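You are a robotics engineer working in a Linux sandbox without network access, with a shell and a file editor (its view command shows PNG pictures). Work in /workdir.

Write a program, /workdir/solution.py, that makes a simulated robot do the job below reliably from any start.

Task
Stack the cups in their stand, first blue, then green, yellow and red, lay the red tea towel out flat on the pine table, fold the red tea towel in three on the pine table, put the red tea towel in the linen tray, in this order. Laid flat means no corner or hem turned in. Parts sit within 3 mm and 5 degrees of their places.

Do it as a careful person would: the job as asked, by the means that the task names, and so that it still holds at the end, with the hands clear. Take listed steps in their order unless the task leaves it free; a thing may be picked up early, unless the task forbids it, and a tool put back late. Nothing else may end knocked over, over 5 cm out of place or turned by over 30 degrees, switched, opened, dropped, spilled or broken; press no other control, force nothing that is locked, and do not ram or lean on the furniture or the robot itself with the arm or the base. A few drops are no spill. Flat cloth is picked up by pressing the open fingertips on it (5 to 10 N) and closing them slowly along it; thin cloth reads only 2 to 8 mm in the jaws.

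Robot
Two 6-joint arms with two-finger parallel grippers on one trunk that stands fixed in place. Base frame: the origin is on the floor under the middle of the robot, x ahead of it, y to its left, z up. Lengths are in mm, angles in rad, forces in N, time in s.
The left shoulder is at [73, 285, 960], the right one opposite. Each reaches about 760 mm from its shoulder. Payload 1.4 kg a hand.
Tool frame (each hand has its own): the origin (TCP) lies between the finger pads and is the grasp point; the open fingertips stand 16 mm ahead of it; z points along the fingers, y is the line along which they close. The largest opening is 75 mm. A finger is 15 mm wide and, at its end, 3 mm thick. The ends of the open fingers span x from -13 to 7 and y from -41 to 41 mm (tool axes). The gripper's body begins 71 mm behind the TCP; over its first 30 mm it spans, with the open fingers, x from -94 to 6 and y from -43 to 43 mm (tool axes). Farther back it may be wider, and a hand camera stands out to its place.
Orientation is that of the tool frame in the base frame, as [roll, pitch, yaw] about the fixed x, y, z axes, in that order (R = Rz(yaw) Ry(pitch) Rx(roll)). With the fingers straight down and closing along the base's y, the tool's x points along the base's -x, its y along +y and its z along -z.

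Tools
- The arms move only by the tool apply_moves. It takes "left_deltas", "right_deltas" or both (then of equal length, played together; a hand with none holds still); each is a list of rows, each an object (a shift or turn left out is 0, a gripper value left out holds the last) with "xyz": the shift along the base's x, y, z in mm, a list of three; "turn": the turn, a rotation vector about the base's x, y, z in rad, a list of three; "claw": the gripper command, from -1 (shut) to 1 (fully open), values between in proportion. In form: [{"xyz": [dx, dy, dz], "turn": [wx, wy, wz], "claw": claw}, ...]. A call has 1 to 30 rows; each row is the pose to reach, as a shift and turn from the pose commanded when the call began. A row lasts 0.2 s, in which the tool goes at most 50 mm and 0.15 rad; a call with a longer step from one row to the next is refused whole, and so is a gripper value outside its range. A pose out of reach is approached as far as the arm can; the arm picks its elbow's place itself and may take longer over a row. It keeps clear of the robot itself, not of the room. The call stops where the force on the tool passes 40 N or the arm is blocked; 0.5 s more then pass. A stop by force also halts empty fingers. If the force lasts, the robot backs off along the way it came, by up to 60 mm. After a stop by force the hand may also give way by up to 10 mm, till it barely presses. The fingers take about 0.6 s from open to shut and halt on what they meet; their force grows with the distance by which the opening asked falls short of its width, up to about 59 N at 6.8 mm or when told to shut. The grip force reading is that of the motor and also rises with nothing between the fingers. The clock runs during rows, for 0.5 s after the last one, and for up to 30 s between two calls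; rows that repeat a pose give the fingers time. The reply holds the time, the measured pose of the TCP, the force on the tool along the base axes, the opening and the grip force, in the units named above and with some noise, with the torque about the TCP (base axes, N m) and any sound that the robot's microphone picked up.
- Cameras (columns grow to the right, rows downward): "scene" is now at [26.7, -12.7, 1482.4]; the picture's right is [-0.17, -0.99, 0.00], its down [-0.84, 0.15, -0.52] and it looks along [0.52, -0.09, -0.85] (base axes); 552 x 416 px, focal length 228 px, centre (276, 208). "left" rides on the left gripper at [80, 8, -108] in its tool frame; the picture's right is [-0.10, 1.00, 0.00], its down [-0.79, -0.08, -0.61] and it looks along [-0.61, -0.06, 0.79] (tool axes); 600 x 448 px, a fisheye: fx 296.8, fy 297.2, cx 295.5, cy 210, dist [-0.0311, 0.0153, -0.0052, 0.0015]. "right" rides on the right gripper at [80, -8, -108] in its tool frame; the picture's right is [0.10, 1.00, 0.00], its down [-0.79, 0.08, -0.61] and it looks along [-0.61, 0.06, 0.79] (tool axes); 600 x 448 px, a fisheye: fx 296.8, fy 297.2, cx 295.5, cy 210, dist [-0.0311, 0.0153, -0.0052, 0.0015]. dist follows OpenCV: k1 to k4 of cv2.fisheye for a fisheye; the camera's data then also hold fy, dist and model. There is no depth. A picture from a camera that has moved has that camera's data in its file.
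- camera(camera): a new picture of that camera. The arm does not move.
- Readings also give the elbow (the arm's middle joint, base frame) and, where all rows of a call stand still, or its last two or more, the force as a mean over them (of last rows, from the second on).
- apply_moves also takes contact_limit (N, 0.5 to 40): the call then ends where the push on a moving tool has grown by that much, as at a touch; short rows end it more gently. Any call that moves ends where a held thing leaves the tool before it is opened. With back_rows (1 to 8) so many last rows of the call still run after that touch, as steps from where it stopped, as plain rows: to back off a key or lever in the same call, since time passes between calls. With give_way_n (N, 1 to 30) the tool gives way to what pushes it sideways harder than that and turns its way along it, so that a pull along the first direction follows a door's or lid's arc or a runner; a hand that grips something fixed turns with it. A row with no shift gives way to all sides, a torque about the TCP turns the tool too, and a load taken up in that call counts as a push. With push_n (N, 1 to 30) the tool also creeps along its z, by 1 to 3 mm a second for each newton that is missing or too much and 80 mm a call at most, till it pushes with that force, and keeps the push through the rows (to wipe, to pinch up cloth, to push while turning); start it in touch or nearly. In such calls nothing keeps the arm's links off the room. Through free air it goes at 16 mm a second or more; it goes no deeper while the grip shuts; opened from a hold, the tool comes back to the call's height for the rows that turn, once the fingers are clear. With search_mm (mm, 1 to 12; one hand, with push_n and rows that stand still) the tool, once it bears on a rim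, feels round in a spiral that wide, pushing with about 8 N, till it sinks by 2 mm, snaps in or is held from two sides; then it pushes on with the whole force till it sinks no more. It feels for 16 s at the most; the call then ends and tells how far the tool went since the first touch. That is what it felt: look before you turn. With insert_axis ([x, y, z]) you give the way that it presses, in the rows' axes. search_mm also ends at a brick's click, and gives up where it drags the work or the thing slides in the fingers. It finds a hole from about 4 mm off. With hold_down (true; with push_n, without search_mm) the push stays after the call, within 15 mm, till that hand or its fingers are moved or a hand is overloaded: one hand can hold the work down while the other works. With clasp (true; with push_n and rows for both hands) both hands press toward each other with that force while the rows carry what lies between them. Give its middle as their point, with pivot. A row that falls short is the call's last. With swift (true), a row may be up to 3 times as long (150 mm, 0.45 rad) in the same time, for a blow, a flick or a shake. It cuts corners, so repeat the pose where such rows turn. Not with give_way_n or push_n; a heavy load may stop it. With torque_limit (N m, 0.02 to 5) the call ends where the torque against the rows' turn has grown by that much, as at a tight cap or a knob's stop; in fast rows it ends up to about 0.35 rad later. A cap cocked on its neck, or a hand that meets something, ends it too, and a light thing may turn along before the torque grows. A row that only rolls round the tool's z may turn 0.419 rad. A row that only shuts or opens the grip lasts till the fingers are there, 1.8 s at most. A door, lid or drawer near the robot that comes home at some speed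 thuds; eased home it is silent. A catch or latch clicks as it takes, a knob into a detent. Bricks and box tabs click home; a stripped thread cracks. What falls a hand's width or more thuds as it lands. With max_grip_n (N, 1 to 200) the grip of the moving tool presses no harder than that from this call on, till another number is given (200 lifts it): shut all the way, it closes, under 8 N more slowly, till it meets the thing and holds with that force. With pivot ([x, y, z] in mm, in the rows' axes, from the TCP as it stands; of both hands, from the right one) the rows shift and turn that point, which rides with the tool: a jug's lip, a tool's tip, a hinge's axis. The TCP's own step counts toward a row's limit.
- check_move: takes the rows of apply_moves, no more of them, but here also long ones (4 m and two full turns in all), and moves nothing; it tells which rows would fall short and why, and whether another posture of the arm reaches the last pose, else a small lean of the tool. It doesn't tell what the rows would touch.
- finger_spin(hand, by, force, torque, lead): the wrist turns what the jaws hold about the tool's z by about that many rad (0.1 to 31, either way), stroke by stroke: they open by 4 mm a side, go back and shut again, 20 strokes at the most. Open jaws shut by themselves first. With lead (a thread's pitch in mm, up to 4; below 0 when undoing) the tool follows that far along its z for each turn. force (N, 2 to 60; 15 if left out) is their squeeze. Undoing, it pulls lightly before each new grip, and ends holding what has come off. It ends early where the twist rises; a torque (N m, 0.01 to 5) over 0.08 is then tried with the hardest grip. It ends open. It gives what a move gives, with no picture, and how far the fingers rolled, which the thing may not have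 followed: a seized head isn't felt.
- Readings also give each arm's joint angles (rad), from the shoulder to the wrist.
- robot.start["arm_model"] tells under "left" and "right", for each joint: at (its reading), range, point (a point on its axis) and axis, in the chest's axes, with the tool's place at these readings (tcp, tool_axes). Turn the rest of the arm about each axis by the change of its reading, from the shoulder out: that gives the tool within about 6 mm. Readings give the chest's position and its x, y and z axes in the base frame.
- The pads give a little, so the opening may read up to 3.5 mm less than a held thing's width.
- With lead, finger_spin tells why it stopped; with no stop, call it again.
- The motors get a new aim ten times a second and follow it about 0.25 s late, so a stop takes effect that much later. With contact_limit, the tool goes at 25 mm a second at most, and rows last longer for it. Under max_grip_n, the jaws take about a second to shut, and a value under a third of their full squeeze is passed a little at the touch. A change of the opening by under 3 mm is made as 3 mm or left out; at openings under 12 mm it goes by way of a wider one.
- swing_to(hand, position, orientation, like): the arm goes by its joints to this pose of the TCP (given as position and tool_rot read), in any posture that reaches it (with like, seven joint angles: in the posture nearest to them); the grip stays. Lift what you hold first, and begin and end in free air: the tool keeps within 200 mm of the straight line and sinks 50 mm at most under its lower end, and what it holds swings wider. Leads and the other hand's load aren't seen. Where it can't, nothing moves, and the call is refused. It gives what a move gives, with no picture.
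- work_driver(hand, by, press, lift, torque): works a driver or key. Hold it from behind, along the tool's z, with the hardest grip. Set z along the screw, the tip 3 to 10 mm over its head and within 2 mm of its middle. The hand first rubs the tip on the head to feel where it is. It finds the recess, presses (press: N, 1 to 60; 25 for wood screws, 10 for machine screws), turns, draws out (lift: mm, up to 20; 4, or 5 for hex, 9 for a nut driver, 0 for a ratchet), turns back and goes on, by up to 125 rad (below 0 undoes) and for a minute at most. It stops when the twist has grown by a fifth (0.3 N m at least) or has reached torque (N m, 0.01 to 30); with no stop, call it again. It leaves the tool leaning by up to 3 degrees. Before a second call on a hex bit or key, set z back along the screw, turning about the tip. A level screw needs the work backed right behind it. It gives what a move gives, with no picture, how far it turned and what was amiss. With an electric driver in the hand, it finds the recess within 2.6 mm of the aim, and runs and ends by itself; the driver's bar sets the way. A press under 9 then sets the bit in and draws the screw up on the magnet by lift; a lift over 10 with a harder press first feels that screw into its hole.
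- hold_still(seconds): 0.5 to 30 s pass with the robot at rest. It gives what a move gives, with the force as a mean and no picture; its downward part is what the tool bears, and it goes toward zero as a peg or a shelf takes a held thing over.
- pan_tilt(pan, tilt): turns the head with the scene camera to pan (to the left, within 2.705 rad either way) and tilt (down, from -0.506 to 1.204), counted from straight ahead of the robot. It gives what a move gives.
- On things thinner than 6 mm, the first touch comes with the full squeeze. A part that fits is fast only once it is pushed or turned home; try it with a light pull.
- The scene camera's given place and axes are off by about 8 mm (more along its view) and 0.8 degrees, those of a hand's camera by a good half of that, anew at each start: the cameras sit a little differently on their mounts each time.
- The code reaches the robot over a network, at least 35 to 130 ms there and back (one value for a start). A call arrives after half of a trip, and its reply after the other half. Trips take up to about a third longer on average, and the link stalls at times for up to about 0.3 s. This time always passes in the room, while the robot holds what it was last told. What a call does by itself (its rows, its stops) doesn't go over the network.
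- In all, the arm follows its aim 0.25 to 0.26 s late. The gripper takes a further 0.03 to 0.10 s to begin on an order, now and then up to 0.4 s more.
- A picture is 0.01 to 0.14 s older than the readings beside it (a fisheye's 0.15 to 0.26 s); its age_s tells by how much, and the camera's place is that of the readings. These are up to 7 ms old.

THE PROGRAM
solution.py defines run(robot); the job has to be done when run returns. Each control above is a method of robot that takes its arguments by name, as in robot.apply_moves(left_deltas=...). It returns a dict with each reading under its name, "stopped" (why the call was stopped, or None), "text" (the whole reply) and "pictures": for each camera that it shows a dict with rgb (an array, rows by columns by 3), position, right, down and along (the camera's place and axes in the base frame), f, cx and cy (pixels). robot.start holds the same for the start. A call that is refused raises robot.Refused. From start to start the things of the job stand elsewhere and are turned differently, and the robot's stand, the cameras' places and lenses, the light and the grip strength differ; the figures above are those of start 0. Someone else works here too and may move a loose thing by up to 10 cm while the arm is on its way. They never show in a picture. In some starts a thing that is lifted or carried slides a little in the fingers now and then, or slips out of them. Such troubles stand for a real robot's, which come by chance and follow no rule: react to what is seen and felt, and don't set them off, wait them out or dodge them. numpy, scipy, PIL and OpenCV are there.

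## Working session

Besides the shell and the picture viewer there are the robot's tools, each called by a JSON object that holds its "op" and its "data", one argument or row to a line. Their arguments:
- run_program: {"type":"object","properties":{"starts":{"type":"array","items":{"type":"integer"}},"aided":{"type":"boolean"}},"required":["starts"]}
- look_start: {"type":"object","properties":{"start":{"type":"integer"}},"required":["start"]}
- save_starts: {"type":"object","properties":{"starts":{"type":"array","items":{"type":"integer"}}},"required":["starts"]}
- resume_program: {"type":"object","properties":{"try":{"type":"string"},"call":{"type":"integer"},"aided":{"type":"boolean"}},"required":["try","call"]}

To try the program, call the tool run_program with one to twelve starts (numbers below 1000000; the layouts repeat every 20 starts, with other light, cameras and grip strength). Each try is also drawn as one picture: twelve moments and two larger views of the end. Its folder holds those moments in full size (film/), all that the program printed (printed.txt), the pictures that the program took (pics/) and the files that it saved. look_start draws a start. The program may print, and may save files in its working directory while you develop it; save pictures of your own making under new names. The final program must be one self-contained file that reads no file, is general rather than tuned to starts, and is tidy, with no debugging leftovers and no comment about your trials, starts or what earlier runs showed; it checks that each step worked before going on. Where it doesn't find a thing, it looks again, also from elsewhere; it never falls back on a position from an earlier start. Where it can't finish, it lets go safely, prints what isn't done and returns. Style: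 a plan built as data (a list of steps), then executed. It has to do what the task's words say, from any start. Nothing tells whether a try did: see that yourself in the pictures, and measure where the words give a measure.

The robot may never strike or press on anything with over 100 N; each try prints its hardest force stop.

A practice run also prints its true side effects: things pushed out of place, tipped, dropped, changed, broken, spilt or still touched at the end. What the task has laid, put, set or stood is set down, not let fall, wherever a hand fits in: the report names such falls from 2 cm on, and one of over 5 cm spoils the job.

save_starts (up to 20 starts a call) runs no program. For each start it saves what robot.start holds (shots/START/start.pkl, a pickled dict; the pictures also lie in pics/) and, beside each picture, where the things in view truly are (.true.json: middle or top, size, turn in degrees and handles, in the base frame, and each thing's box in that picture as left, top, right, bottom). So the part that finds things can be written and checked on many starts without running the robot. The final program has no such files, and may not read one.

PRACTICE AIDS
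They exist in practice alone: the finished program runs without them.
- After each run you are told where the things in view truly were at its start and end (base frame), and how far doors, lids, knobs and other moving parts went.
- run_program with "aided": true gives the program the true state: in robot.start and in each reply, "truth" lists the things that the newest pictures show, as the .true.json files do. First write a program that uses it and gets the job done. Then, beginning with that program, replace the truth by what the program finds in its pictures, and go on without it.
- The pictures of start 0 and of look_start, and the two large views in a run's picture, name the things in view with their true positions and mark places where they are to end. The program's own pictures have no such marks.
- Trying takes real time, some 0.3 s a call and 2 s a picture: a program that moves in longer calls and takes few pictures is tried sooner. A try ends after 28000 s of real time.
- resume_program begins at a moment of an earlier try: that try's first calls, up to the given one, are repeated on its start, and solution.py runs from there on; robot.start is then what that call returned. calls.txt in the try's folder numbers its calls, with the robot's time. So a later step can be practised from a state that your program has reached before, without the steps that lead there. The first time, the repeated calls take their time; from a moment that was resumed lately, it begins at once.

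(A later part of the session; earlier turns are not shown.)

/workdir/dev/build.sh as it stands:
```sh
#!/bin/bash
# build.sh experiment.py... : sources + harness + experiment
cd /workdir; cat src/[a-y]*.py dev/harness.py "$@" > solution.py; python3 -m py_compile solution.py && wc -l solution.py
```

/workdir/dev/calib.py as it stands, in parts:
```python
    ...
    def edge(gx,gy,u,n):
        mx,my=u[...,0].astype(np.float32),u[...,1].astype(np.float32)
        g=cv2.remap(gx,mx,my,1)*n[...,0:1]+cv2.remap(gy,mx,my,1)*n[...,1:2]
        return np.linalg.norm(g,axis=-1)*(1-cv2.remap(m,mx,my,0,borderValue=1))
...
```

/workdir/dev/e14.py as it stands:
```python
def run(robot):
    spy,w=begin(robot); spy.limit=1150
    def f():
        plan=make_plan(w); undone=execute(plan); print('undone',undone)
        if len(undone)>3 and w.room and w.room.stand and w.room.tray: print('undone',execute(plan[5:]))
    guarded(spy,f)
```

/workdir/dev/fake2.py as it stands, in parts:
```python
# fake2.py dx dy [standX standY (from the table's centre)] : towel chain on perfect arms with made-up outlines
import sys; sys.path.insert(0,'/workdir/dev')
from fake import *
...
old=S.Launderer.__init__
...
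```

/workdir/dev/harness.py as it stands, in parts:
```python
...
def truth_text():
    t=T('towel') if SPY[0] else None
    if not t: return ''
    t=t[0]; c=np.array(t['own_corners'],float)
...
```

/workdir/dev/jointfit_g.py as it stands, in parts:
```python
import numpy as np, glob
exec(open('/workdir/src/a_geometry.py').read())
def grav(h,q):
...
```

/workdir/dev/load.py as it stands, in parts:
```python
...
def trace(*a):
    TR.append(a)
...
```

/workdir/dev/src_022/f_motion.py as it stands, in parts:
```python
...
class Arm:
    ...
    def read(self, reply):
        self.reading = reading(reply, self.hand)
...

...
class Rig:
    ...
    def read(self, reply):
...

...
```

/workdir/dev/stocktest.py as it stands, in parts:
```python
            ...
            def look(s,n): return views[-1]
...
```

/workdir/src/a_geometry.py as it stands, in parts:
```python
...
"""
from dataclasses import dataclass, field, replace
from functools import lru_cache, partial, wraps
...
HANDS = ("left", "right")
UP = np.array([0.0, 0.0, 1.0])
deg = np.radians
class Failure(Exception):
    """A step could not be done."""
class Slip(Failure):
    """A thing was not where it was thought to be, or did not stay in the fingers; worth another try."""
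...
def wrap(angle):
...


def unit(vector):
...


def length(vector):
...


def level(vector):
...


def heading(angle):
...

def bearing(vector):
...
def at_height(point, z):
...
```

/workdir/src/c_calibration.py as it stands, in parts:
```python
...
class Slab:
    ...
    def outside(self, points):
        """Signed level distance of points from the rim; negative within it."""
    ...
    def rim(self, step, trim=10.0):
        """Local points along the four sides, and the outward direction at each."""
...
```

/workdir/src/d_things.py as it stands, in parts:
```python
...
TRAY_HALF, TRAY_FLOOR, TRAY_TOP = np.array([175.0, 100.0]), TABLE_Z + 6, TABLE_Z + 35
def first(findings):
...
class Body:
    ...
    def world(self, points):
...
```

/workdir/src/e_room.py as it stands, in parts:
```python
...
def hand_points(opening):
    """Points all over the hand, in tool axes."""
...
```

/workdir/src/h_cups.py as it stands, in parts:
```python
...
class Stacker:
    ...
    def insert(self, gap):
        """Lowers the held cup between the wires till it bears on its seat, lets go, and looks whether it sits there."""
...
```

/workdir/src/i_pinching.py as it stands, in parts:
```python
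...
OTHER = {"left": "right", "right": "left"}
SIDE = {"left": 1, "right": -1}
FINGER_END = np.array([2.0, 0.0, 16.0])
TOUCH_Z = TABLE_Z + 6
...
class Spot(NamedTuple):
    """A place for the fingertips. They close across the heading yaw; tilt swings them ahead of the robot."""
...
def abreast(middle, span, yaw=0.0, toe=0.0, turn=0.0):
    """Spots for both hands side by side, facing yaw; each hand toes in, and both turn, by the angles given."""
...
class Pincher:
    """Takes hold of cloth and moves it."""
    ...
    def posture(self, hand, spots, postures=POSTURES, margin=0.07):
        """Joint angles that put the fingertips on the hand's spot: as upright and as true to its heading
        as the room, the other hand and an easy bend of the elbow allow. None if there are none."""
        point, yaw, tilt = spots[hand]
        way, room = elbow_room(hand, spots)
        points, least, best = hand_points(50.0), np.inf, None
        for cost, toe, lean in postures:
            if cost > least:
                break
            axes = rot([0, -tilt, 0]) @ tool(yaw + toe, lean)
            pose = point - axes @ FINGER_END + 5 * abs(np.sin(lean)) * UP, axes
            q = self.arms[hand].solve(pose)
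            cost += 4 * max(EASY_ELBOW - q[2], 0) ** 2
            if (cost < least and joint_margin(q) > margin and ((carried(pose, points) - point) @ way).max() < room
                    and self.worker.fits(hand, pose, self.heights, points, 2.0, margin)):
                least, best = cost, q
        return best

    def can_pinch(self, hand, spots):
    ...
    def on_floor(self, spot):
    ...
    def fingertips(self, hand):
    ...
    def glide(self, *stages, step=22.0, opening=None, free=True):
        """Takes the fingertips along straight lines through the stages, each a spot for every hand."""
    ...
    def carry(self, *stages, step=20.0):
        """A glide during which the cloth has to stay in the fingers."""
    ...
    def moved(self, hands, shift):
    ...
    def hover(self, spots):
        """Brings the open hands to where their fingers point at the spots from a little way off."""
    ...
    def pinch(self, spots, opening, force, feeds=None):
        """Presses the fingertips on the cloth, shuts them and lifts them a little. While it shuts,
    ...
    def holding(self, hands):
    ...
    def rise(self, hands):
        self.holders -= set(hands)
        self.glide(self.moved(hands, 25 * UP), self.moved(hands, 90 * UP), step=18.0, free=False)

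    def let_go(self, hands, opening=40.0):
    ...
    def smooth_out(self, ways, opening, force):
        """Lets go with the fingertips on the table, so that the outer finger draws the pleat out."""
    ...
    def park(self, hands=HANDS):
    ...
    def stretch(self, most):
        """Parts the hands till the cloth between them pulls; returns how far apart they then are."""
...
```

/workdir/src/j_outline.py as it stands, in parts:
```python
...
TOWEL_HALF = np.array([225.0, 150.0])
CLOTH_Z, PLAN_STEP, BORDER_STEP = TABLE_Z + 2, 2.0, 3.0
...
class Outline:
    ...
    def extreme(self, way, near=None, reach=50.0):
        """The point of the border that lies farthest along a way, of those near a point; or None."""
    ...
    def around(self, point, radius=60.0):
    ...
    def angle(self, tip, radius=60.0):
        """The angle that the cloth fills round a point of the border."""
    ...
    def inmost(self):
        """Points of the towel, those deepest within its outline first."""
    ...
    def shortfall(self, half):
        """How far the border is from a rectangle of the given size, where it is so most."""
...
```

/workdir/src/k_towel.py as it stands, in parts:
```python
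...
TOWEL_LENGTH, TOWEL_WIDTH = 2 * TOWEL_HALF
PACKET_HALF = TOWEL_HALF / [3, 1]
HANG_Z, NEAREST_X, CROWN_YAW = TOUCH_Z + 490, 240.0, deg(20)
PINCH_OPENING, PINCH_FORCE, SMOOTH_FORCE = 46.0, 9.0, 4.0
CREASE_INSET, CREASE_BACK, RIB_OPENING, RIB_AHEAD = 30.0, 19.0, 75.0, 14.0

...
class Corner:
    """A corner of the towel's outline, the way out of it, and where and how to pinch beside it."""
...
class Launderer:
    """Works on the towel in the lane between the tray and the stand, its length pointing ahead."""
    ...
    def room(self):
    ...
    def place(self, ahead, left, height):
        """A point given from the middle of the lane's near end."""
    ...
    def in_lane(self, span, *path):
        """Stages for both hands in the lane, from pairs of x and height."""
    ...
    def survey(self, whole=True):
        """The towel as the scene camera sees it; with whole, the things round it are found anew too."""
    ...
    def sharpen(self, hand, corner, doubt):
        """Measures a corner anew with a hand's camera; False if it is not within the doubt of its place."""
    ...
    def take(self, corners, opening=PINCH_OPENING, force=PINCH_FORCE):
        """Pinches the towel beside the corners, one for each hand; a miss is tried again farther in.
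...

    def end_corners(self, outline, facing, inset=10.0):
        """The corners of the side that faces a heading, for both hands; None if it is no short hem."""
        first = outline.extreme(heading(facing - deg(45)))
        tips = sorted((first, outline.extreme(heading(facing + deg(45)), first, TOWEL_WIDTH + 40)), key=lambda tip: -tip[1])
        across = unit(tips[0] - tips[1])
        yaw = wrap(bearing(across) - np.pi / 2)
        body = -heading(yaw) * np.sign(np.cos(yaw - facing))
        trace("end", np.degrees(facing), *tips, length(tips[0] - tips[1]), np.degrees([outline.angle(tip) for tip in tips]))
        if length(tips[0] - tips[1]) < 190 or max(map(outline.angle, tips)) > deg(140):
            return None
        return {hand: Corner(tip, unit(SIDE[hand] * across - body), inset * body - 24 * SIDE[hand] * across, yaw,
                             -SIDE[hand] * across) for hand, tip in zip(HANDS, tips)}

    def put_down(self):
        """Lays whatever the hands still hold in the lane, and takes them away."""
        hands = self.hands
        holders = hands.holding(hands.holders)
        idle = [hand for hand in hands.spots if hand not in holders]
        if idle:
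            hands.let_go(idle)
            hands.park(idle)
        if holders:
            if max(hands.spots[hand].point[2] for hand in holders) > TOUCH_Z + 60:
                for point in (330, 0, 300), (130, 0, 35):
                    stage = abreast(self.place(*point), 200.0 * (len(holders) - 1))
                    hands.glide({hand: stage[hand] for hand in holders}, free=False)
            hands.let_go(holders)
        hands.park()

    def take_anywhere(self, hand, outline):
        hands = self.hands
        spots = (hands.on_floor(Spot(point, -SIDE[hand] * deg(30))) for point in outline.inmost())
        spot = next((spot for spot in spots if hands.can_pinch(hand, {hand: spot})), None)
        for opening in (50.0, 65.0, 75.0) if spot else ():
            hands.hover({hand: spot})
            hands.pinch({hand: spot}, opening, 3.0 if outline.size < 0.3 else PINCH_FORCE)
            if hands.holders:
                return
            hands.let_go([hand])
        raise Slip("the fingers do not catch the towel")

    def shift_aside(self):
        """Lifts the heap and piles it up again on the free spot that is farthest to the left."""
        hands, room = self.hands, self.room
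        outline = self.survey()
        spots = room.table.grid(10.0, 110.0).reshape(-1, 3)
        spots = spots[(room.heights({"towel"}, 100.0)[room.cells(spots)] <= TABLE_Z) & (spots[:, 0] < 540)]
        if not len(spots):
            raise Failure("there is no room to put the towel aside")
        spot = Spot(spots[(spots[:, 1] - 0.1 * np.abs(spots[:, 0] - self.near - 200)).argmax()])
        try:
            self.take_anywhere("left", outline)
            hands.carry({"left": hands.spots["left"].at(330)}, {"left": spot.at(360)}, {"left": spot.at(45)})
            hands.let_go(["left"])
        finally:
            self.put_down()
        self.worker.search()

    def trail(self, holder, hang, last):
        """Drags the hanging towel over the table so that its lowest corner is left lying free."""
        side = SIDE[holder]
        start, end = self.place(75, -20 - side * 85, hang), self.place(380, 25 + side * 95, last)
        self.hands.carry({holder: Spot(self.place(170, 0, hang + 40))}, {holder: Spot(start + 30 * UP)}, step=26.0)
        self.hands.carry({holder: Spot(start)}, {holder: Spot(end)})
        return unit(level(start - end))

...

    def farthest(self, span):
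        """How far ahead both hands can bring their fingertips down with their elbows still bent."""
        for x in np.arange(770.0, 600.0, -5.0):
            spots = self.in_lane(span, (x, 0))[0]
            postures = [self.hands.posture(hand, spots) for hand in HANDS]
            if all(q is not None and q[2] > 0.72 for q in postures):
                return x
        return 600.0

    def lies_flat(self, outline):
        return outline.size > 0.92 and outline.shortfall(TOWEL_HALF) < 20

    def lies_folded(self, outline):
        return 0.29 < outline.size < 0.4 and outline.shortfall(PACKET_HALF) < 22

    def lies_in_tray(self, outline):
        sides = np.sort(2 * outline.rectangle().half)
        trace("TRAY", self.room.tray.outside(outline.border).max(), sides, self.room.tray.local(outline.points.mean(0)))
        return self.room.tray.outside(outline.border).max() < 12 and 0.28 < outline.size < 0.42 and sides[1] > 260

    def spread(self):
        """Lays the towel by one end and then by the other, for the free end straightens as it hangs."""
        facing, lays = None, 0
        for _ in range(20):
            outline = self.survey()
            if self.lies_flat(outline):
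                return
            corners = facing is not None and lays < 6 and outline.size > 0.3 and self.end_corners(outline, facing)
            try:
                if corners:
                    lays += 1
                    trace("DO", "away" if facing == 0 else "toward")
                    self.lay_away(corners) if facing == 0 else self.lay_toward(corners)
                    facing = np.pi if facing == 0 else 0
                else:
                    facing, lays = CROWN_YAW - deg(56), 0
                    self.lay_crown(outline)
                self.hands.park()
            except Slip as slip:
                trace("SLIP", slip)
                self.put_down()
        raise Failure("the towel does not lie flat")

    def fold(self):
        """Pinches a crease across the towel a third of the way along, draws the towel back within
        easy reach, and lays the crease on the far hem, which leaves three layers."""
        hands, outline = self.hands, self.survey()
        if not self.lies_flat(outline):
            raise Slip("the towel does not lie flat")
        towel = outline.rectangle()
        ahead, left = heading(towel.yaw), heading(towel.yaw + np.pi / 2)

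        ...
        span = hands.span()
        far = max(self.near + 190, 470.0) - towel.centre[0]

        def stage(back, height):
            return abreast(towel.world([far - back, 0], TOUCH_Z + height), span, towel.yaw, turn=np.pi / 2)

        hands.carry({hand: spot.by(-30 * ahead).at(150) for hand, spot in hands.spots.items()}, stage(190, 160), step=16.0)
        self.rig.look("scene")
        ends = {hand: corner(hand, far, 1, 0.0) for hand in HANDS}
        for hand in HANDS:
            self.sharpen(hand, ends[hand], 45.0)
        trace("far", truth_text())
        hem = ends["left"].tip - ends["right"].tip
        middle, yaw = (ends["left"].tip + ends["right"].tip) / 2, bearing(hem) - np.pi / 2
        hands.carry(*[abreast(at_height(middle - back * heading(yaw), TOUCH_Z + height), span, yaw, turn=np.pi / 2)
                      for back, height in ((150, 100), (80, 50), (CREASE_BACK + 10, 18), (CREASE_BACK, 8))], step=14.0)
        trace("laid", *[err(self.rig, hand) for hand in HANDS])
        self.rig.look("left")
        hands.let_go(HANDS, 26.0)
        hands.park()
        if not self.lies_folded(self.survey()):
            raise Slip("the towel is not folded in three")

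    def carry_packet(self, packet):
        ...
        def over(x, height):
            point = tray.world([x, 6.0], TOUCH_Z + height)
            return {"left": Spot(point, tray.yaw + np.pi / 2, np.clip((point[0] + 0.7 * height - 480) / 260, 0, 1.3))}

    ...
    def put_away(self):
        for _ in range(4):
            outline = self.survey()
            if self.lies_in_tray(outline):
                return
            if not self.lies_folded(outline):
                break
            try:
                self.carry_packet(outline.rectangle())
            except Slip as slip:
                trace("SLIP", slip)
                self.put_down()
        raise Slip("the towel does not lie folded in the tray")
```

```bash
cd /workdir && cat > dev/edit.py <<'EOF'
def sub(path, old, new):
    path='/workdir/'+path; s=open(path).read(); assert s.count(old)==1, (path, s.count(old), old[:70]); open(path,'w').write(s.replace(old,new))
def between(path, start, end, new):
    path='/workdir/'+path; s=open(path).read(); assert s.count(start)==1,(path,start,s.count(start)); a=s.index(start); b=s.index(end,a+1) if end else len(s); open(path,'w').write(s[:a]+new+s[b:])
EOF
python3 - <<'EOF'
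import sys; sys.path.insert(0,'/workdir/dev')
from edit import *
sub('src/a_geometry.py','from dataclasses import','from contextlib import suppress\nfrom dataclasses import')
P='src/i_pinching.py'
sub(P,"points, least, best = hand_points(50.0), np.inf, None","points, least, best = np.vstack([hand_points(50.0), FINGER_END]), np.inf, None")
sub(P,'''        self.glide(self.moved(hands, 25 * UP), self.moved(hands, 90 * UP), step=18.0, free=False)
''','''        with suppress(Slip):
            self.glide(self.moved(hands, 25 * UP), self.moved(hands, 90 * UP), step=18.0, free=False)
''')
K='src/k_towel.py'
between(K,'    def end_corners(','    def put_down(','''    def end_corners(self, outline, facing, held=None):
        """The corners of the side that faces a heading, for both hands, or None if it is no short hem.
        held is the right hand's corner, if that is in its fingers already."""
        one = outline.extreme(heading(facing - deg(45))) if held is None else at_height(held, CLOTH_Z)
        other = outline.extreme(heading(facing + deg(45)), one, TOWEL_WIDTH + 40)
        tips = sorted((one, one if other is None else other), key=lambda tip: -tip[1])
        across = unit(tips[0] - tips[1])
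        yaw = wrap(bearing(across) - np.pi / 2)
        body = -heading(yaw) * np.sign(np.cos(yaw - facing))
        trace("end", np.degrees(facing), *tips, length(tips[0] - tips[1]), np.degrees([outline.angle(tip) for tip in tips]))
        if length(tips[0] - tips[1]) < (240 if held is None else 185) or max(map(outline.angle, tips)) > deg(140):
            return None
        return {hand: Corner(tip, unit(SIDE[hand] * across - body), HEM_INSET * body - 24 * SIDE[hand] * across, yaw,
                             -SIDE[hand] * across) for hand, tip in zip(HANDS, tips)}

''')
between(K,'    def put_down(','    def shift_aside(','''    def put_down(self):
        """Lays whatever the hands still hold in the lane, and takes them away."""
        hands = self.hands
        holders = hands.holding(hands.holders)
        idle = [hand for hand in hands.spots if hand not in holders]
        if idle:
            hands.let_go(idle)
            hands.park(idle)
        if holders and max(hands.spots[hand].point[2] for hand in holders) > TOUCH_Z + 60:
            for point in (170, 0, 400), (170, 0, 200), (230, 0, 35):
                stage = abreast(self.place(*point), 200.0 * (len(holders) - 1))
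                with suppress(Slip):
                    hands.glide({hand: stage[hand] for hand in holders}, free=False)
        if holders:
            hands.let_go(holders)
        hands.park()

    def take_anywhere(self, hand, outline):
        """Pinches the towel where it lies thickest, if possible well away from the tray's rim."""
        hands = self.hands
        points = sorted(outline.inmost(), key=lambda point: abs(self.room.tray.outside(point)) < 60)
        spots = (hands.on_floor(Spot(point, -SIDE[hand] * deg(30))) for point in points)
        spot = first(spot for spot in spots if hands.can_pinch(hand, {hand: spot}))
        for opening in (50.0, 65.0, 75.0) if spot else ():
            hands.hover({hand: spot})
            hands.pinch({hand: spot}, opening, 3.0 if outline.size < 0.3 else PINCH_FORCE)
            if hands.holders:
                return
            hands.let_go([hand])
        raise Slip("the fingers do not catch the towel")

''')
between(K,'    def trail(','    def farthest(','''    def trail(self, holder, taker, hang=480, last=190):
        """Trails the hanging towel over the table so that its lowest corner is left lying free for
        the taker; returns the way in which that tail points."""
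        side = SIDE[taker]
        start, end = self.place(75, side * 85 - 20, hang), self.place(380, 25 - side * 95, last)
        self.hands.carry({holder: Spot(self.place(170, 0, hang + 40))}, {holder: Spot(start + 30 * UP)}, step=26.0)
        self.hands.carry({holder: Spot(start)}, {holder: Spot(end)})
        return unit(level(start - end))

    def take_tail(self, hand, way):
        outline = self.survey(whole=False)
        tip = outline.extreme(way)
        outward = unit(tip - outline.around(tip, 70.0).mean(0))
        self.doubted = True
        self.take({hand: Corner(tip, outward, -20 * outward, bearing(-outward))})

    def release(self, hand):
        self.hands.let_go([hand])
        self.hands.park([hand])

    def hand_over(self, giver):
        """Lets the towel hang from the other hand alone."""
        side = SIDE[giver]
        self.hands.carry({giver: Spot(self.place(160, side * 130, 360)), OTHER[giver]: Spot(self.place(160, -side * 50, 500))},
                         step=26.0)
        self.release(giver)

    def lay_crown(self):
        """Lays the towel down from two opposite corners; the right hand keeps its hold. The towel then lies
        doubled along its diagonal with a short hem free. False if the hands do not hold such corners."""
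        hands = self.hands
        hands.carry(abreast(self.place(220, 60, 400), 380, 0.0, deg(20)))
        span = hands.stretch(505)
        trace("DIAGONAL", span, truth_text())
        self.rig.look("scene")
        if span < 400:
            self.hand_over("left")
            return False
        end = self.place(min(205, 425 - self.near), -125, 14) + span / 2 * heading(CROWN_YAW + np.pi / 2)
        stages = [abreast(end + ahead * heading(CROWN_YAW) + height * UP, span, CROWN_YAW, deg(20))
                  for ahead, height in ((285, 300), (260, 235), (0, 0))]
        x, y, _ = stages[-1]["left"].point
        stages[-1]["left"].point[:] = max(x, self.near + 45), y - max(self.near + 45 - x, 0) / 4, TRAY_TOP + 25
        hands.carry(*stages)
        self.release("left")
        return True

    def find_hem(self, outline):
        """Hangs the towel by the two corners of a short hem; returns their span. The lowest point of a
        hanging towel is a corner, and the lowest when it hangs by that one is the opposite corner."""
        self.take_anywhere("left", outline)
        way = self.trail("left", "left", 370, 70)
        self.release("left")
        self.take_tail("left", way)
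        for _ in range(5):
            self.take_tail("right", self.trail("left", "right"))
            corners = self.lay_crown() and self.end_corners(self.survey(whole=False), CROWN_YAW - deg(56),
                                                            self.hands.fingertips("right"))
            if corners:
                self.doubted = True
                self.take({"left": corners["left"]})
                span = self.hang(590.0)
                if span > LEAST_SPAN:
                    return span
            else:
                self.take_tail("left", self.trail("right", "left"))
            self.hand_over("right")
        raise Slip("no hem was found")

    def hang(self, x):
        """Lifts the towel clear of the table by the held hem, and draws that taut; returns its span."""
        span = min(self.hands.span(), 240.0)
        middle = (self.hands.spots["left"].point + self.hands.spots["right"].point) / 2
        self.hands.carry(*self.in_lane(span - 12, ((middle[0] + self.near + 250) / 2, 250), (x, HANG_Z - TOUCH_Z)), step=26.0)
        span = self.hands.stretch(320) + 2
        trace("HANG", span)
        self.rig.look("scene")
        return span

    def lay_toward(self, span):
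        """Drags the hanging towel toward the robot, so that its far end lies smooth, and drops the rest on it."""
        last = max(NEAREST_X, self.near + 30)
        self.hands.carry(*self.in_lane(span, (650, 470), (last, 190), (last + 90, 14)))
        self.hands.let_go(HANDS)

    def lay_away(self, corners):
        """Hangs the towel by its far corners and lays it out, drawing it up over the table's edge."""
        wanted = self.near + TOWEL_LENGTH + 12
        inset = np.clip(wanted - self.farthest(TOWEL_WIDTH - 2 * PINCH_OPENING), HEM_INSET, 45)
        for corner in corners.values():
            corner.inset = corner.inset - (inset - HEM_INSET) * heading(corner.yaw)
        self.take(corners)
        span = self.hang(self.near + 90)
        far = min(wanted - inset, self.farthest(span))
        trace("away", wanted, far, inset, span)
        self.hands.carry(*self.in_lane(span, (self.near - 25, 470), (self.near - 15, 400), (self.near + 200, 200),
                                       (far - 70, 35), (far, 6)), step=18.0)
        self.hands.smooth_out({hand: heading(SIDE[hand] * np.pi / 2) for hand in HANDS},
                              min((TOWEL_WIDTH - span) / 2 + 12, 75.0), SMOOTH_FORCE)

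''')
between(K,'    def lies_flat(','    def lies_in_tray(','''    def lies_flat(self, outline):
        return outline.size > 0.925 and outline.shortfall(TOWEL_HALF) < 26

    def lies_folded(self, outline):
        return 0.29 < outline.size < 0.39 and outline.shortfall(PACKET_HALF) < 17

''')
between(K,'    def spread(','    def fold(','''    def spread(self):
        """Lays the towel by one end and then by the other, for the free end straightens as it hangs."""
        far_end_smooth = False
        for _ in range(24):
            outline = self.survey()
            if self.lies_flat(outline):
                return
            far = far_end_smooth and outline.size > 0.35 and self.end_corners(outline, 0.0)
            near = outline.size > 0.8 and self.end_corners(outline, np.pi)
            trace("DO", "away" if far else "toward" if near else "hem")
            try:
                if far:
                    self.lay_away(far)
                elif near:
                    self.take(near)
                    self.lay_toward(self.hang(590.0))
                else:
                    self.lay_toward(self.find_hem(outline))
                far_end_smooth = not far
                self.hands.park()
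            except Slip as slip:
                trace("SLIP", slip)
                far_end_smooth = far_end_smooth and not self.hands.holders
                self.put_down()
        raise Failure("the towel does not lie flat")

''')
between(K,'''        ends = {hand: corner(hand, far, 1, 0.0)''','''        trace("laid"''','''        ends = {hand: corner(hand, far, 1, 0.0) for hand in HANDS}
        for path in ([(140, 108)], [(75, 48)], [(CREASE_BACK + 10, 18), (CREASE_BACK, 8)]):
            for hand in HANDS:
                self.sharpen(hand, ends[hand], 45.0)
            trace("far", truth_text())
            middle = (ends["left"].tip + ends["right"].tip) / 2
            yaw = bearing(ends["left"].tip - ends["right"].tip) - np.pi / 2
            hands.carry(*[abreast(at_height(middle - back * heading(yaw), TOUCH_Z + height), span, yaw, turn=np.pi / 2)
                          for back, height in path], step=14.0)
''')
sub(K,'CREASE_INSET, CREASE_BACK,','HEM_INSET, LEAST_SPAN = 10.0, 190.0\nCREASE_INSET, CREASE_BACK,')
sub(K,'tray.world([x, 6.0]','tray.world([x, 14.0]')
EOF
cat dev/e12.py dev/fake2.py; sed -n '/def fold/,/def carry_packet/p' src/k_towel.py
```

```text
def run(robot):
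    spy,w=begin(robot,'013_start12',27) if FAKE else begin(robot)
    def f():
        plan=make_plan(w); print(execute(plan[5:] if FAKE else plan[:1]+plan[5:]))
    guarded(spy,f)
# fake2.py dx dy [standX standY (from the table's centre)] : towel chain on perfect arms with made-up outlines
import sys; sys.path.insert(0,'/workdir/dev')
from fake import *
import cv2,time
dx,dy=float(sys.argv[1]),float(sys.argv[2])
def poly(pts,area):
    o=S.Outline.__new__(S.Outline); o.grid=area.grid(2.0); m=np.zeros(o.grid.shape[:2],np.uint8)
    idx=(area.local(np.c_[pts,np.zeros(len(pts))])+area.half)/2; cv2.fillPoly(m,[np.round(idx[:,::-1]).astype(np.int32)],1)
    o.mask=m>0; o.size=m.sum()*4/135000; o.points=o.grid[o.mask]; o.border=o.trace_border(); return o
R=lambda a,b,c,d:[(a,c),(b,c),(b,d),(a,d)]
def seq(L):
    n=L.near; f=max(190,470-n); c=min(205,425-n)
    return [R(150,290,-60,100),[(80,-100),(200,-30),(300,150),(200,120)],[(80,70),(200,90),(300,-30),(200,-40)],[(c,-125),(c+178,116),(c+107,312),(c-165,325)],R(20,590-n,-150,150),R(12,462,-150,150),R(12,462,-150,150),R(f-150,f,-150,150),R(f-150,f,-150,150),R(62,362,290-L.middle+L.room.table.centre[1],440-L.middle+L.room.table.centre[1])]
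cur=[None,0]
def outline(L,view,area):
    cur[0]=np.array(seq(L)[cur[1]],float)+[L.near,L.middle]; cur[1]+=1
    return poly(cur[0],area)
S.Launderer.outline=outline; S.Launderer.sharpen=lambda *a:True; S.Worker.follow_stock=lambda *a:None
old=S.Launderer.__init__
def init(L,w):
    old(L,w); r=w.room; d=np.array([dx,dy]); r.table.centre+=d; r.tray.centre+=d; r.board.centre+=d; r.stand.position[:2]+=d
    if len(sys.argv)>3: r.stand.position[:2]=r.table.centre+[float(sys.argv[3]),float(sys.argv[4])]
    r.cups={c:S.Cup(r.stand.position+[0,0,6+39*k],S.rot_z(np.pi+0.3)) for k,c in enumerate(S.CUP_CHROMA)}
S.Launderer.__init__=init
t=time.time(); S.run(Fake('013_start12',27,lambda s:[[0,0,0]]*4)); print('cpu',time.time()-t)
print(''.join(l[:130].rstrip()+'\n' for l in open('trace.txt') if any(k in l for k in ("TROUBLE","DONE","Error",'SLIP','FAIL','PINCH'))),open('trace.txt').read().splitlines()[-1][:20])
    def fold(self):
        """Pinches a crease across the towel a third of the way along, draws the towel back within
        easy reach, and lays the crease on the far hem, which leaves three layers."""
        hands, outline = self.hands, self.survey()
        if not self.lies_flat(outline):
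            raise Slip("the towel does not lie flat")
        towel = outline.rectangle()
        ahead, left = heading(towel.yaw), heading(towel.yaw + np.pi / 2)

        def corner(hand, x, end, along):
            side = SIDE[hand]
            return Corner(towel.world([x, side * towel.half[1]]), unit(end * ahead + side * left),
                          along * ahead - CREASE_INSET * side * left, towel.yaw + np.pi / 2)

        self.take({hand: corner(hand, -towel.half[0], -1, towel.half[0] * 2 / 3) for hand in HANDS})
        span = hands.span()
        far = max(self.near + 190, 470.0) - towel.centre[0]

        def stage(back, height):
            return abreast(towel.world([far - back, 0], TOUCH_Z + height), span, towel.yaw, turn=np.pi / 2)

        hands.carry({hand: spot.by(-30 * ahead).at(150) for hand, spot in hands.spots.items()}, stage(190, 160), step=16.0)
        self.rig.look("scene")
        ends = {hand: corner(hand, far, 1, 0.0) for hand in HANDS}
        for path in ([(140, 108)], [(75, 48)], [(CREASE_BACK + 10, 18), (CREASE_BACK, 8)]):
            for hand in HANDS:
                self.sharpen(hand, ends[hand], 45.0)
            trace("far", truth_text())
            middle = (ends["left"].tip + ends["right"].tip) / 2
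            yaw = bearing(ends["left"].tip - ends["right"].tip) - np.pi / 2
            hands.carry(*[abreast(at_height(middle - back * heading(yaw), TOUCH_Z + height), span, yaw, turn=np.pi / 2)
                          for back, height in path], step=14.0)
        trace("laid", *[err(self.rig, hand) for hand in HANDS])
        self.rig.look("left")
        hands.let_go(HANDS, 26.0)
        hands.park()
        if not self.lies_folded(self.survey()):
            raise Slip("the towel is not folded in three")

    def carry_packet(self, packet):
```

```bash
cd /workdir && python3 - <<'EOF'
import sys; sys.path.insert(0,'/workdir/dev')
from edit import *
K='src/k_towel.py'
between(K,'    def trail(','    def take_tail(','''    def trail(self, holder, path=None):
        """Trails the hanging towel over the table so that its lowest corner is left lying free;
        returns the way in which that tail points."""
        start, end = (self.place(*point) for point in path or TRAILS[holder])
        self.hands.carry({holder: Spot(at_height(self.place(170, 0, 0), start[2] + 40))}, {holder: Spot(start + 30 * UP)}, step=26.0)
        self.hands.carry({holder: Spot(start)}, {holder: Spot(end)})
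        return unit(level(start - end))

''')
sub(K,'self.trail("left", "left", 370, 70)','self.trail("left", FIRST_TRAIL)')
sub(K,'self.trail("left", "right")','self.trail("left")')
sub(K,'self.trail("right", "left")','self.trail("right")')
sub(K,'if span > LEAST_SPAN:','if HEM_SPANS[0] < span < HEM_SPANS[1]:')
sub(K,'HEM_INSET, LEAST_SPAN = 10.0, 190.0\n','''HEM_INSET, HEM_SPANS = 10.0, (185.0, 280.0)
FIRST_TRAIL = (25, 90, 370), (330, -45, 70)
TRAILS = {"left": ((75, -105, 480), (380, 120, 190)), "right": ((75, 65, 480), (380, -70, 190))}
''')
between(K,'    def lies_flat(','    def lies_in_tray(','''    def lies_flat(self, outline, slack=0.0):
        return outline.size > 0.925 - slack / 400 and outline.shortfall(TOWEL_HALF) < 26 + slack

    def lies_folded(self, outline, slack=0.0):
        return 0.28 < outline.size < 0.39 + slack / 400 and outline.shortfall(PACKET_HALF) < 17 + slack

''')
between(K,'    def spread(','    def fold(','''    def spread(self):
        """Lays the towel by one end and then by the other, for the free end straightens as it hangs."""
        far_end_smooth, setbacks = False, 0
        for tries in range(24):
            outline = self.survey()
            if self.lies_flat(outline, 5.0 if tries > 5 else 0.0):
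                return
            far = setbacks < 3 and far_end_smooth and outline.size > 0.35 and self.end_corners(outline, 0.0)
            near = setbacks < 2 and outline.size > 0.8 and self.end_corners(outline, np.pi)
            trace("DO", "away" if far else "toward" if near else "hem")
            try:
                if far:
                    self.lay_away(far)
                elif near:
                    self.take(near)
                    self.lay_toward(self.hang(590.0))
                    setbacks += 1
                else:
                    self.lay_toward(self.find_hem(outline))
                    setbacks = 0
                far_end_smooth = not far
                self.hands.park()
            except Slip as slip:
                trace("SLIP", slip)
                far_end_smooth, setbacks = far_end_smooth and not self.hands.holders, setbacks + 1
                self.put_down()
        raise Failure("the towel does not lie flat")

''')
sub(K,'''        if not self.lies_flat(outline):
            raise Slip''','''        if not self.lies_flat(outline, 8.0):
            raise Slip''')
sub(K,'''            if not self.lies_folded(outline):
                break''','''            if not self.lies_folded(outline, 4.0):
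                break''')
sub('dev/fake2.py','old=S.Launderer.__init__','''_st=S.Pincher.stretch
S.Pincher.stretch=lambda s,most:_st(s,470 if most>400 else 205)
old=S.Launderer.__init__''')
sub('dev/fake2.py',"[(80,-100),(200,-30),(300,150),(200,120)],[(80,70),(200,90),(300,-30),(200,-40)]","[(160,30),(260,70),(380,-40),(260,-60)],[(80,-100),(200,-30),(300,150),(200,120)]")
EOF
dev/build.sh dev/e12.py; cat dev/fake.py | head -40; python3 - <<'EOF'
import pickle
st=pickle.load(open('/workdir/runs/013_start12/states.pkl','rb'))[27]; print(st['room']['table'])
EOF
mkdir -p /tmp/fk && cd /tmp/fk && python3 /workdir/dev/fake2.py 0 0
```

```text
2607 solution.py
# fake.py : runs solution.py on perfect arms, to catch reach errors and bugs. usage: fake.py run call
import sys,os,pickle,numpy as np
from scipy.spatial.transform import Rotation as Ro
sys.path.insert(0,'/workdir'); os.makedirs('/tmp/fake',exist_ok=True); os.chdir('/tmp/fake')
import solution as S
class Fake:
    class Refused(Exception): pass
    def __init__(s,run,call,corners=None):
        log=pickle.load(open('/workdir/runs/%s/log.pkl'%run,'rb')); s.last=dict([e for e in log[:call+1] if e and 'left_position' in e[2]][-1][2]); s.start=s.last; s.t=0
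        s.pics={n:p for e in log if e for n,p in e[2].get('pictures',{}).items()}
        st=pickle.load(open('/workdir/runs/%s/states.pkl'%run,'rb'))[call]; s.aim={h:st['arms'][h]['aim'] for h in S.HANDS}; s.corners=corners; s.crown=100; s.claw={h:1 for h in S.HANDS}
    def reply(s,pics={}):
        r=dict(s.last); r.update(stopped=None,pictures=pics,clock=s.t)
        for h,(p,R) in s.aim.items(): r[h+'_position']=p.tolist(); r[h+'_tool_rot']=Ro.from_matrix(R).as_euler('xyz').tolist(); r[h+'_opening']=max(2,37.5*(1+s.claw[h]))
        r['truth']=[dict(name='towel',lies_open=0,top_z=0,own_corners=s.corners(s))]
        return r
    def apply_moves(s,**kw):
        for h in S.HANDS:
            rows=kw.get(h+'_deltas')
            if not rows: continue
            p,R=s.aim[h]; worst=9
            for row in rows:
                pose=(p+row['xyz'],S.rot(row['turn'])@R); worst=min(worst,S.joint_margin(S.inverse(h,*pose))); s.claw[h]=row.get('claw',s.claw[h])
            if worst<0.02: print('  margin',S.SPY[0].n,h,round(worst,3),pose[0].round(),S.inverse(h,*pose))
            s.aim[h]=pose; n=len(rows)
        s.t+=0.2*n+0.6; return s.reply()
    def camera(s,camera): return s.reply({camera:s.pics[camera]})
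    def hold_still(s,seconds): s.t+=seconds; return s.reply()
    def pan_tilt(s,**k): return s.reply()
    def swing_to(s,**k): return s.reply()
def corners(s):
    h=max(S.HANDS,key=lambda h:s.aim[h][0][2]-1000*s.claw[h]); p=s.aim[h][0]
    if p[2]>1250: return [list(p+d) for d in ([10,0,-470],[0,30,-400],[0,0,-20],[30,0,-250])]
    if p[2]>850 and s.claw[h]<0:
        k=-1 if h=='left' else 1
        return [[p[0],p[1]+k*260,741],[p[0]+40,p[1]+k*200,741],list(p),[p[0]-30,p[1]+k*100,760]]
    if s.t>s.crown: return [[300,130,741],[690,130,741],[690,-130,741],[300,-130,741]]
    return [[300,-120,741],[510,240,741],[300,350,741],[510,7,741]]
if __name__=='__main__':
    S.run(Fake(sys.argv[1],int(sys.argv[2]),corners)); print(open('trace.txt').read()[-int(sys.argv[3]) if len(sys.argv)>3 else -300:])
('Slab', {'centre': array([459.3817277 , -68.82465429]), 'yaw': np.float64(0.0019200501245493586), 'half': array([251., 513.]), 'top': 740.0})
[]
cpu 15.940985679626465
37 14s PINCH left 50.0 3.0 False roll -12 lean 4 elbow 1.05 2.0
52 46s PINCH left 46.0 9.0 False roll -33 lean 1 elbow 1.25 2.0
64 71s PINCH right 46.0 9.0 False roll -4 lean 1 elbow 1.81 2.0
85 107s PINCH left 46.0 9.0 True roll 7 lean 21 elbow 1.06 2.0
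102 141s PINCH left 46.0 9.0 True roll -26 lean 24 elbow 1.04 2.0
102 141s PINCH right 46.0 9.0 True roll 20 lean 28 elbow 1.06 2.0
115 170s DONE lay the towel out flat
126 187s PINCH left 46.0 9.0 False roll -111 lean 3 elbow 2.03 2.0
126 187s PINCH right 46.0 9.0 False roll -56 lean 3 elbow 1.78 2.0
137 207s DONE fold the towel in three
147 220s PINCH left 75.0 14.0 False roll -32 lean 1 elbow 1.48 2.0
161 249s DONE put the towel in the tray
 161 249s END MB 140 
```

```bash
cd /tmp/fk && (for a in "106 150" "106 50" ; do echo "== $a"; python3 /workdir/dev/fake2.py $a | grep -v cpu; done > /tmp/fk/a.txt 2>&1; for a in "56 150 0 -170" "6 -50 0 -170" "56 -50 100 -200"; do echo "== $a"; python3 /workdir/dev/fake2.py $a| grep -v cpu; done >> /tmp/fk/a.txt 2>&1); cut -c1-100 /tmp/fk/a.txt | sed -e 's/PINCH //' -e 's/ [0-9.]* [0-9.]* \(True\|False\)//' -e 's/ 2.0$//' | grep -v DONE | paste -sd';' | sed 's/==/\n==/g'
```

```text
== 106 150;[];37 14s left roll -2 lean 19 elbow 1.05;52 46s left roll -24 lean 12 elbow 1.08;64 71s right roll -9 lean 1 elbow 1.10;85 106s left roll 11 lean 21 elbow 1.13;102 140s left roll -24 lean 15 elbow 1.11;102 140s right roll 25 lean 24 elbow 1.10;126 186s left roll -107 lean 3 elbow 1.56;126 186s right roll -61 lean 6 elbow 1.10;147 220s left roll -25 lean 1 elbow 1.34; 161 249s END MB 140 ;
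== 106 50;[];37 14s left roll -5 lean 22 elbow 0.99;52 47s left roll -28 lean 15 elbow 1.02;64 71s right roll -13 lean 1 elbow 1.27;85 107s left roll 7 lean 21 elbow 1.00;102 141s left roll -28 lean 18 elbow 1.11;102 141s right roll 21 lean 21 elbow 1.13;126 186s left roll -112 lean 3 elbow 1.51;126 186s right roll -63 lean 3 elbow 1.18;147 221s left roll -30 lean 1 elbow 1.24; 161 249s END MB 145 ;
== 56 150 0 -170;[];37 14s left roll 10 lean 1 elbow 1.17;52 45s left roll -10 lean 1 elbow 1.42;64 71s right roll 5 lean 12 elbow 1.09;85 106s left roll 25 lean 15 elbow 1.11;102 143s left roll -9 lean 9 elbow 1.10;102 143s right roll 23 lean 39 elbow 1.00;126 189s left roll -88 lean 3 elbow 1.88;126 189s right roll -47 lean 18 elbow 1.08;146 219s left roll -9 lean 1 elbow 1.75; 159 246s END MB 140 ;
== 6 -50 0 -170;[];37 14s left roll -14 lean 10 elbow 1.12;52 47s left roll -36 lean 4 elbow 1.14;64 72s right roll -9 lean 1 elbow 1.89;85 108s left roll 4 lean 24 elbow 1.02;102 143s left roll -23 lean 27 elbow 1.06;102 143s right roll 17 lean 24 elbow 1.05;126 188s left roll -113 lean 9 elbow 2.00;126 188s right roll -61 lean 3 elbow 1.84;147 221s left roll -35 lean 1 elbow 1.38; 161 250s END MB 140 ;
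== 56 -50 100 -200;[];37 14s left roll -11 lean 18 elbow 1.14;52 47s left roll -34 lean 12 elbow 1.12;64 71s right roll -13 lean 1 elbow 1.66;85 108s left roll 4 lean 24 elbow 1.00;102 142s left roll -23 lean 27 elbow 1.05;102 142s right roll 17 lean 25 elbow 1.04;126 187s left roll -112 lean 3 elbow 1.70;126 187s right roll -64 lean 3 elbow 1.59;147 221s left roll -35 lean 1 elbow 1.38; 161 250s END MB 140 
```

```bash
cd /workdir && dev/build.sh dev/e14.py
```

```text
2608 solution.py
```

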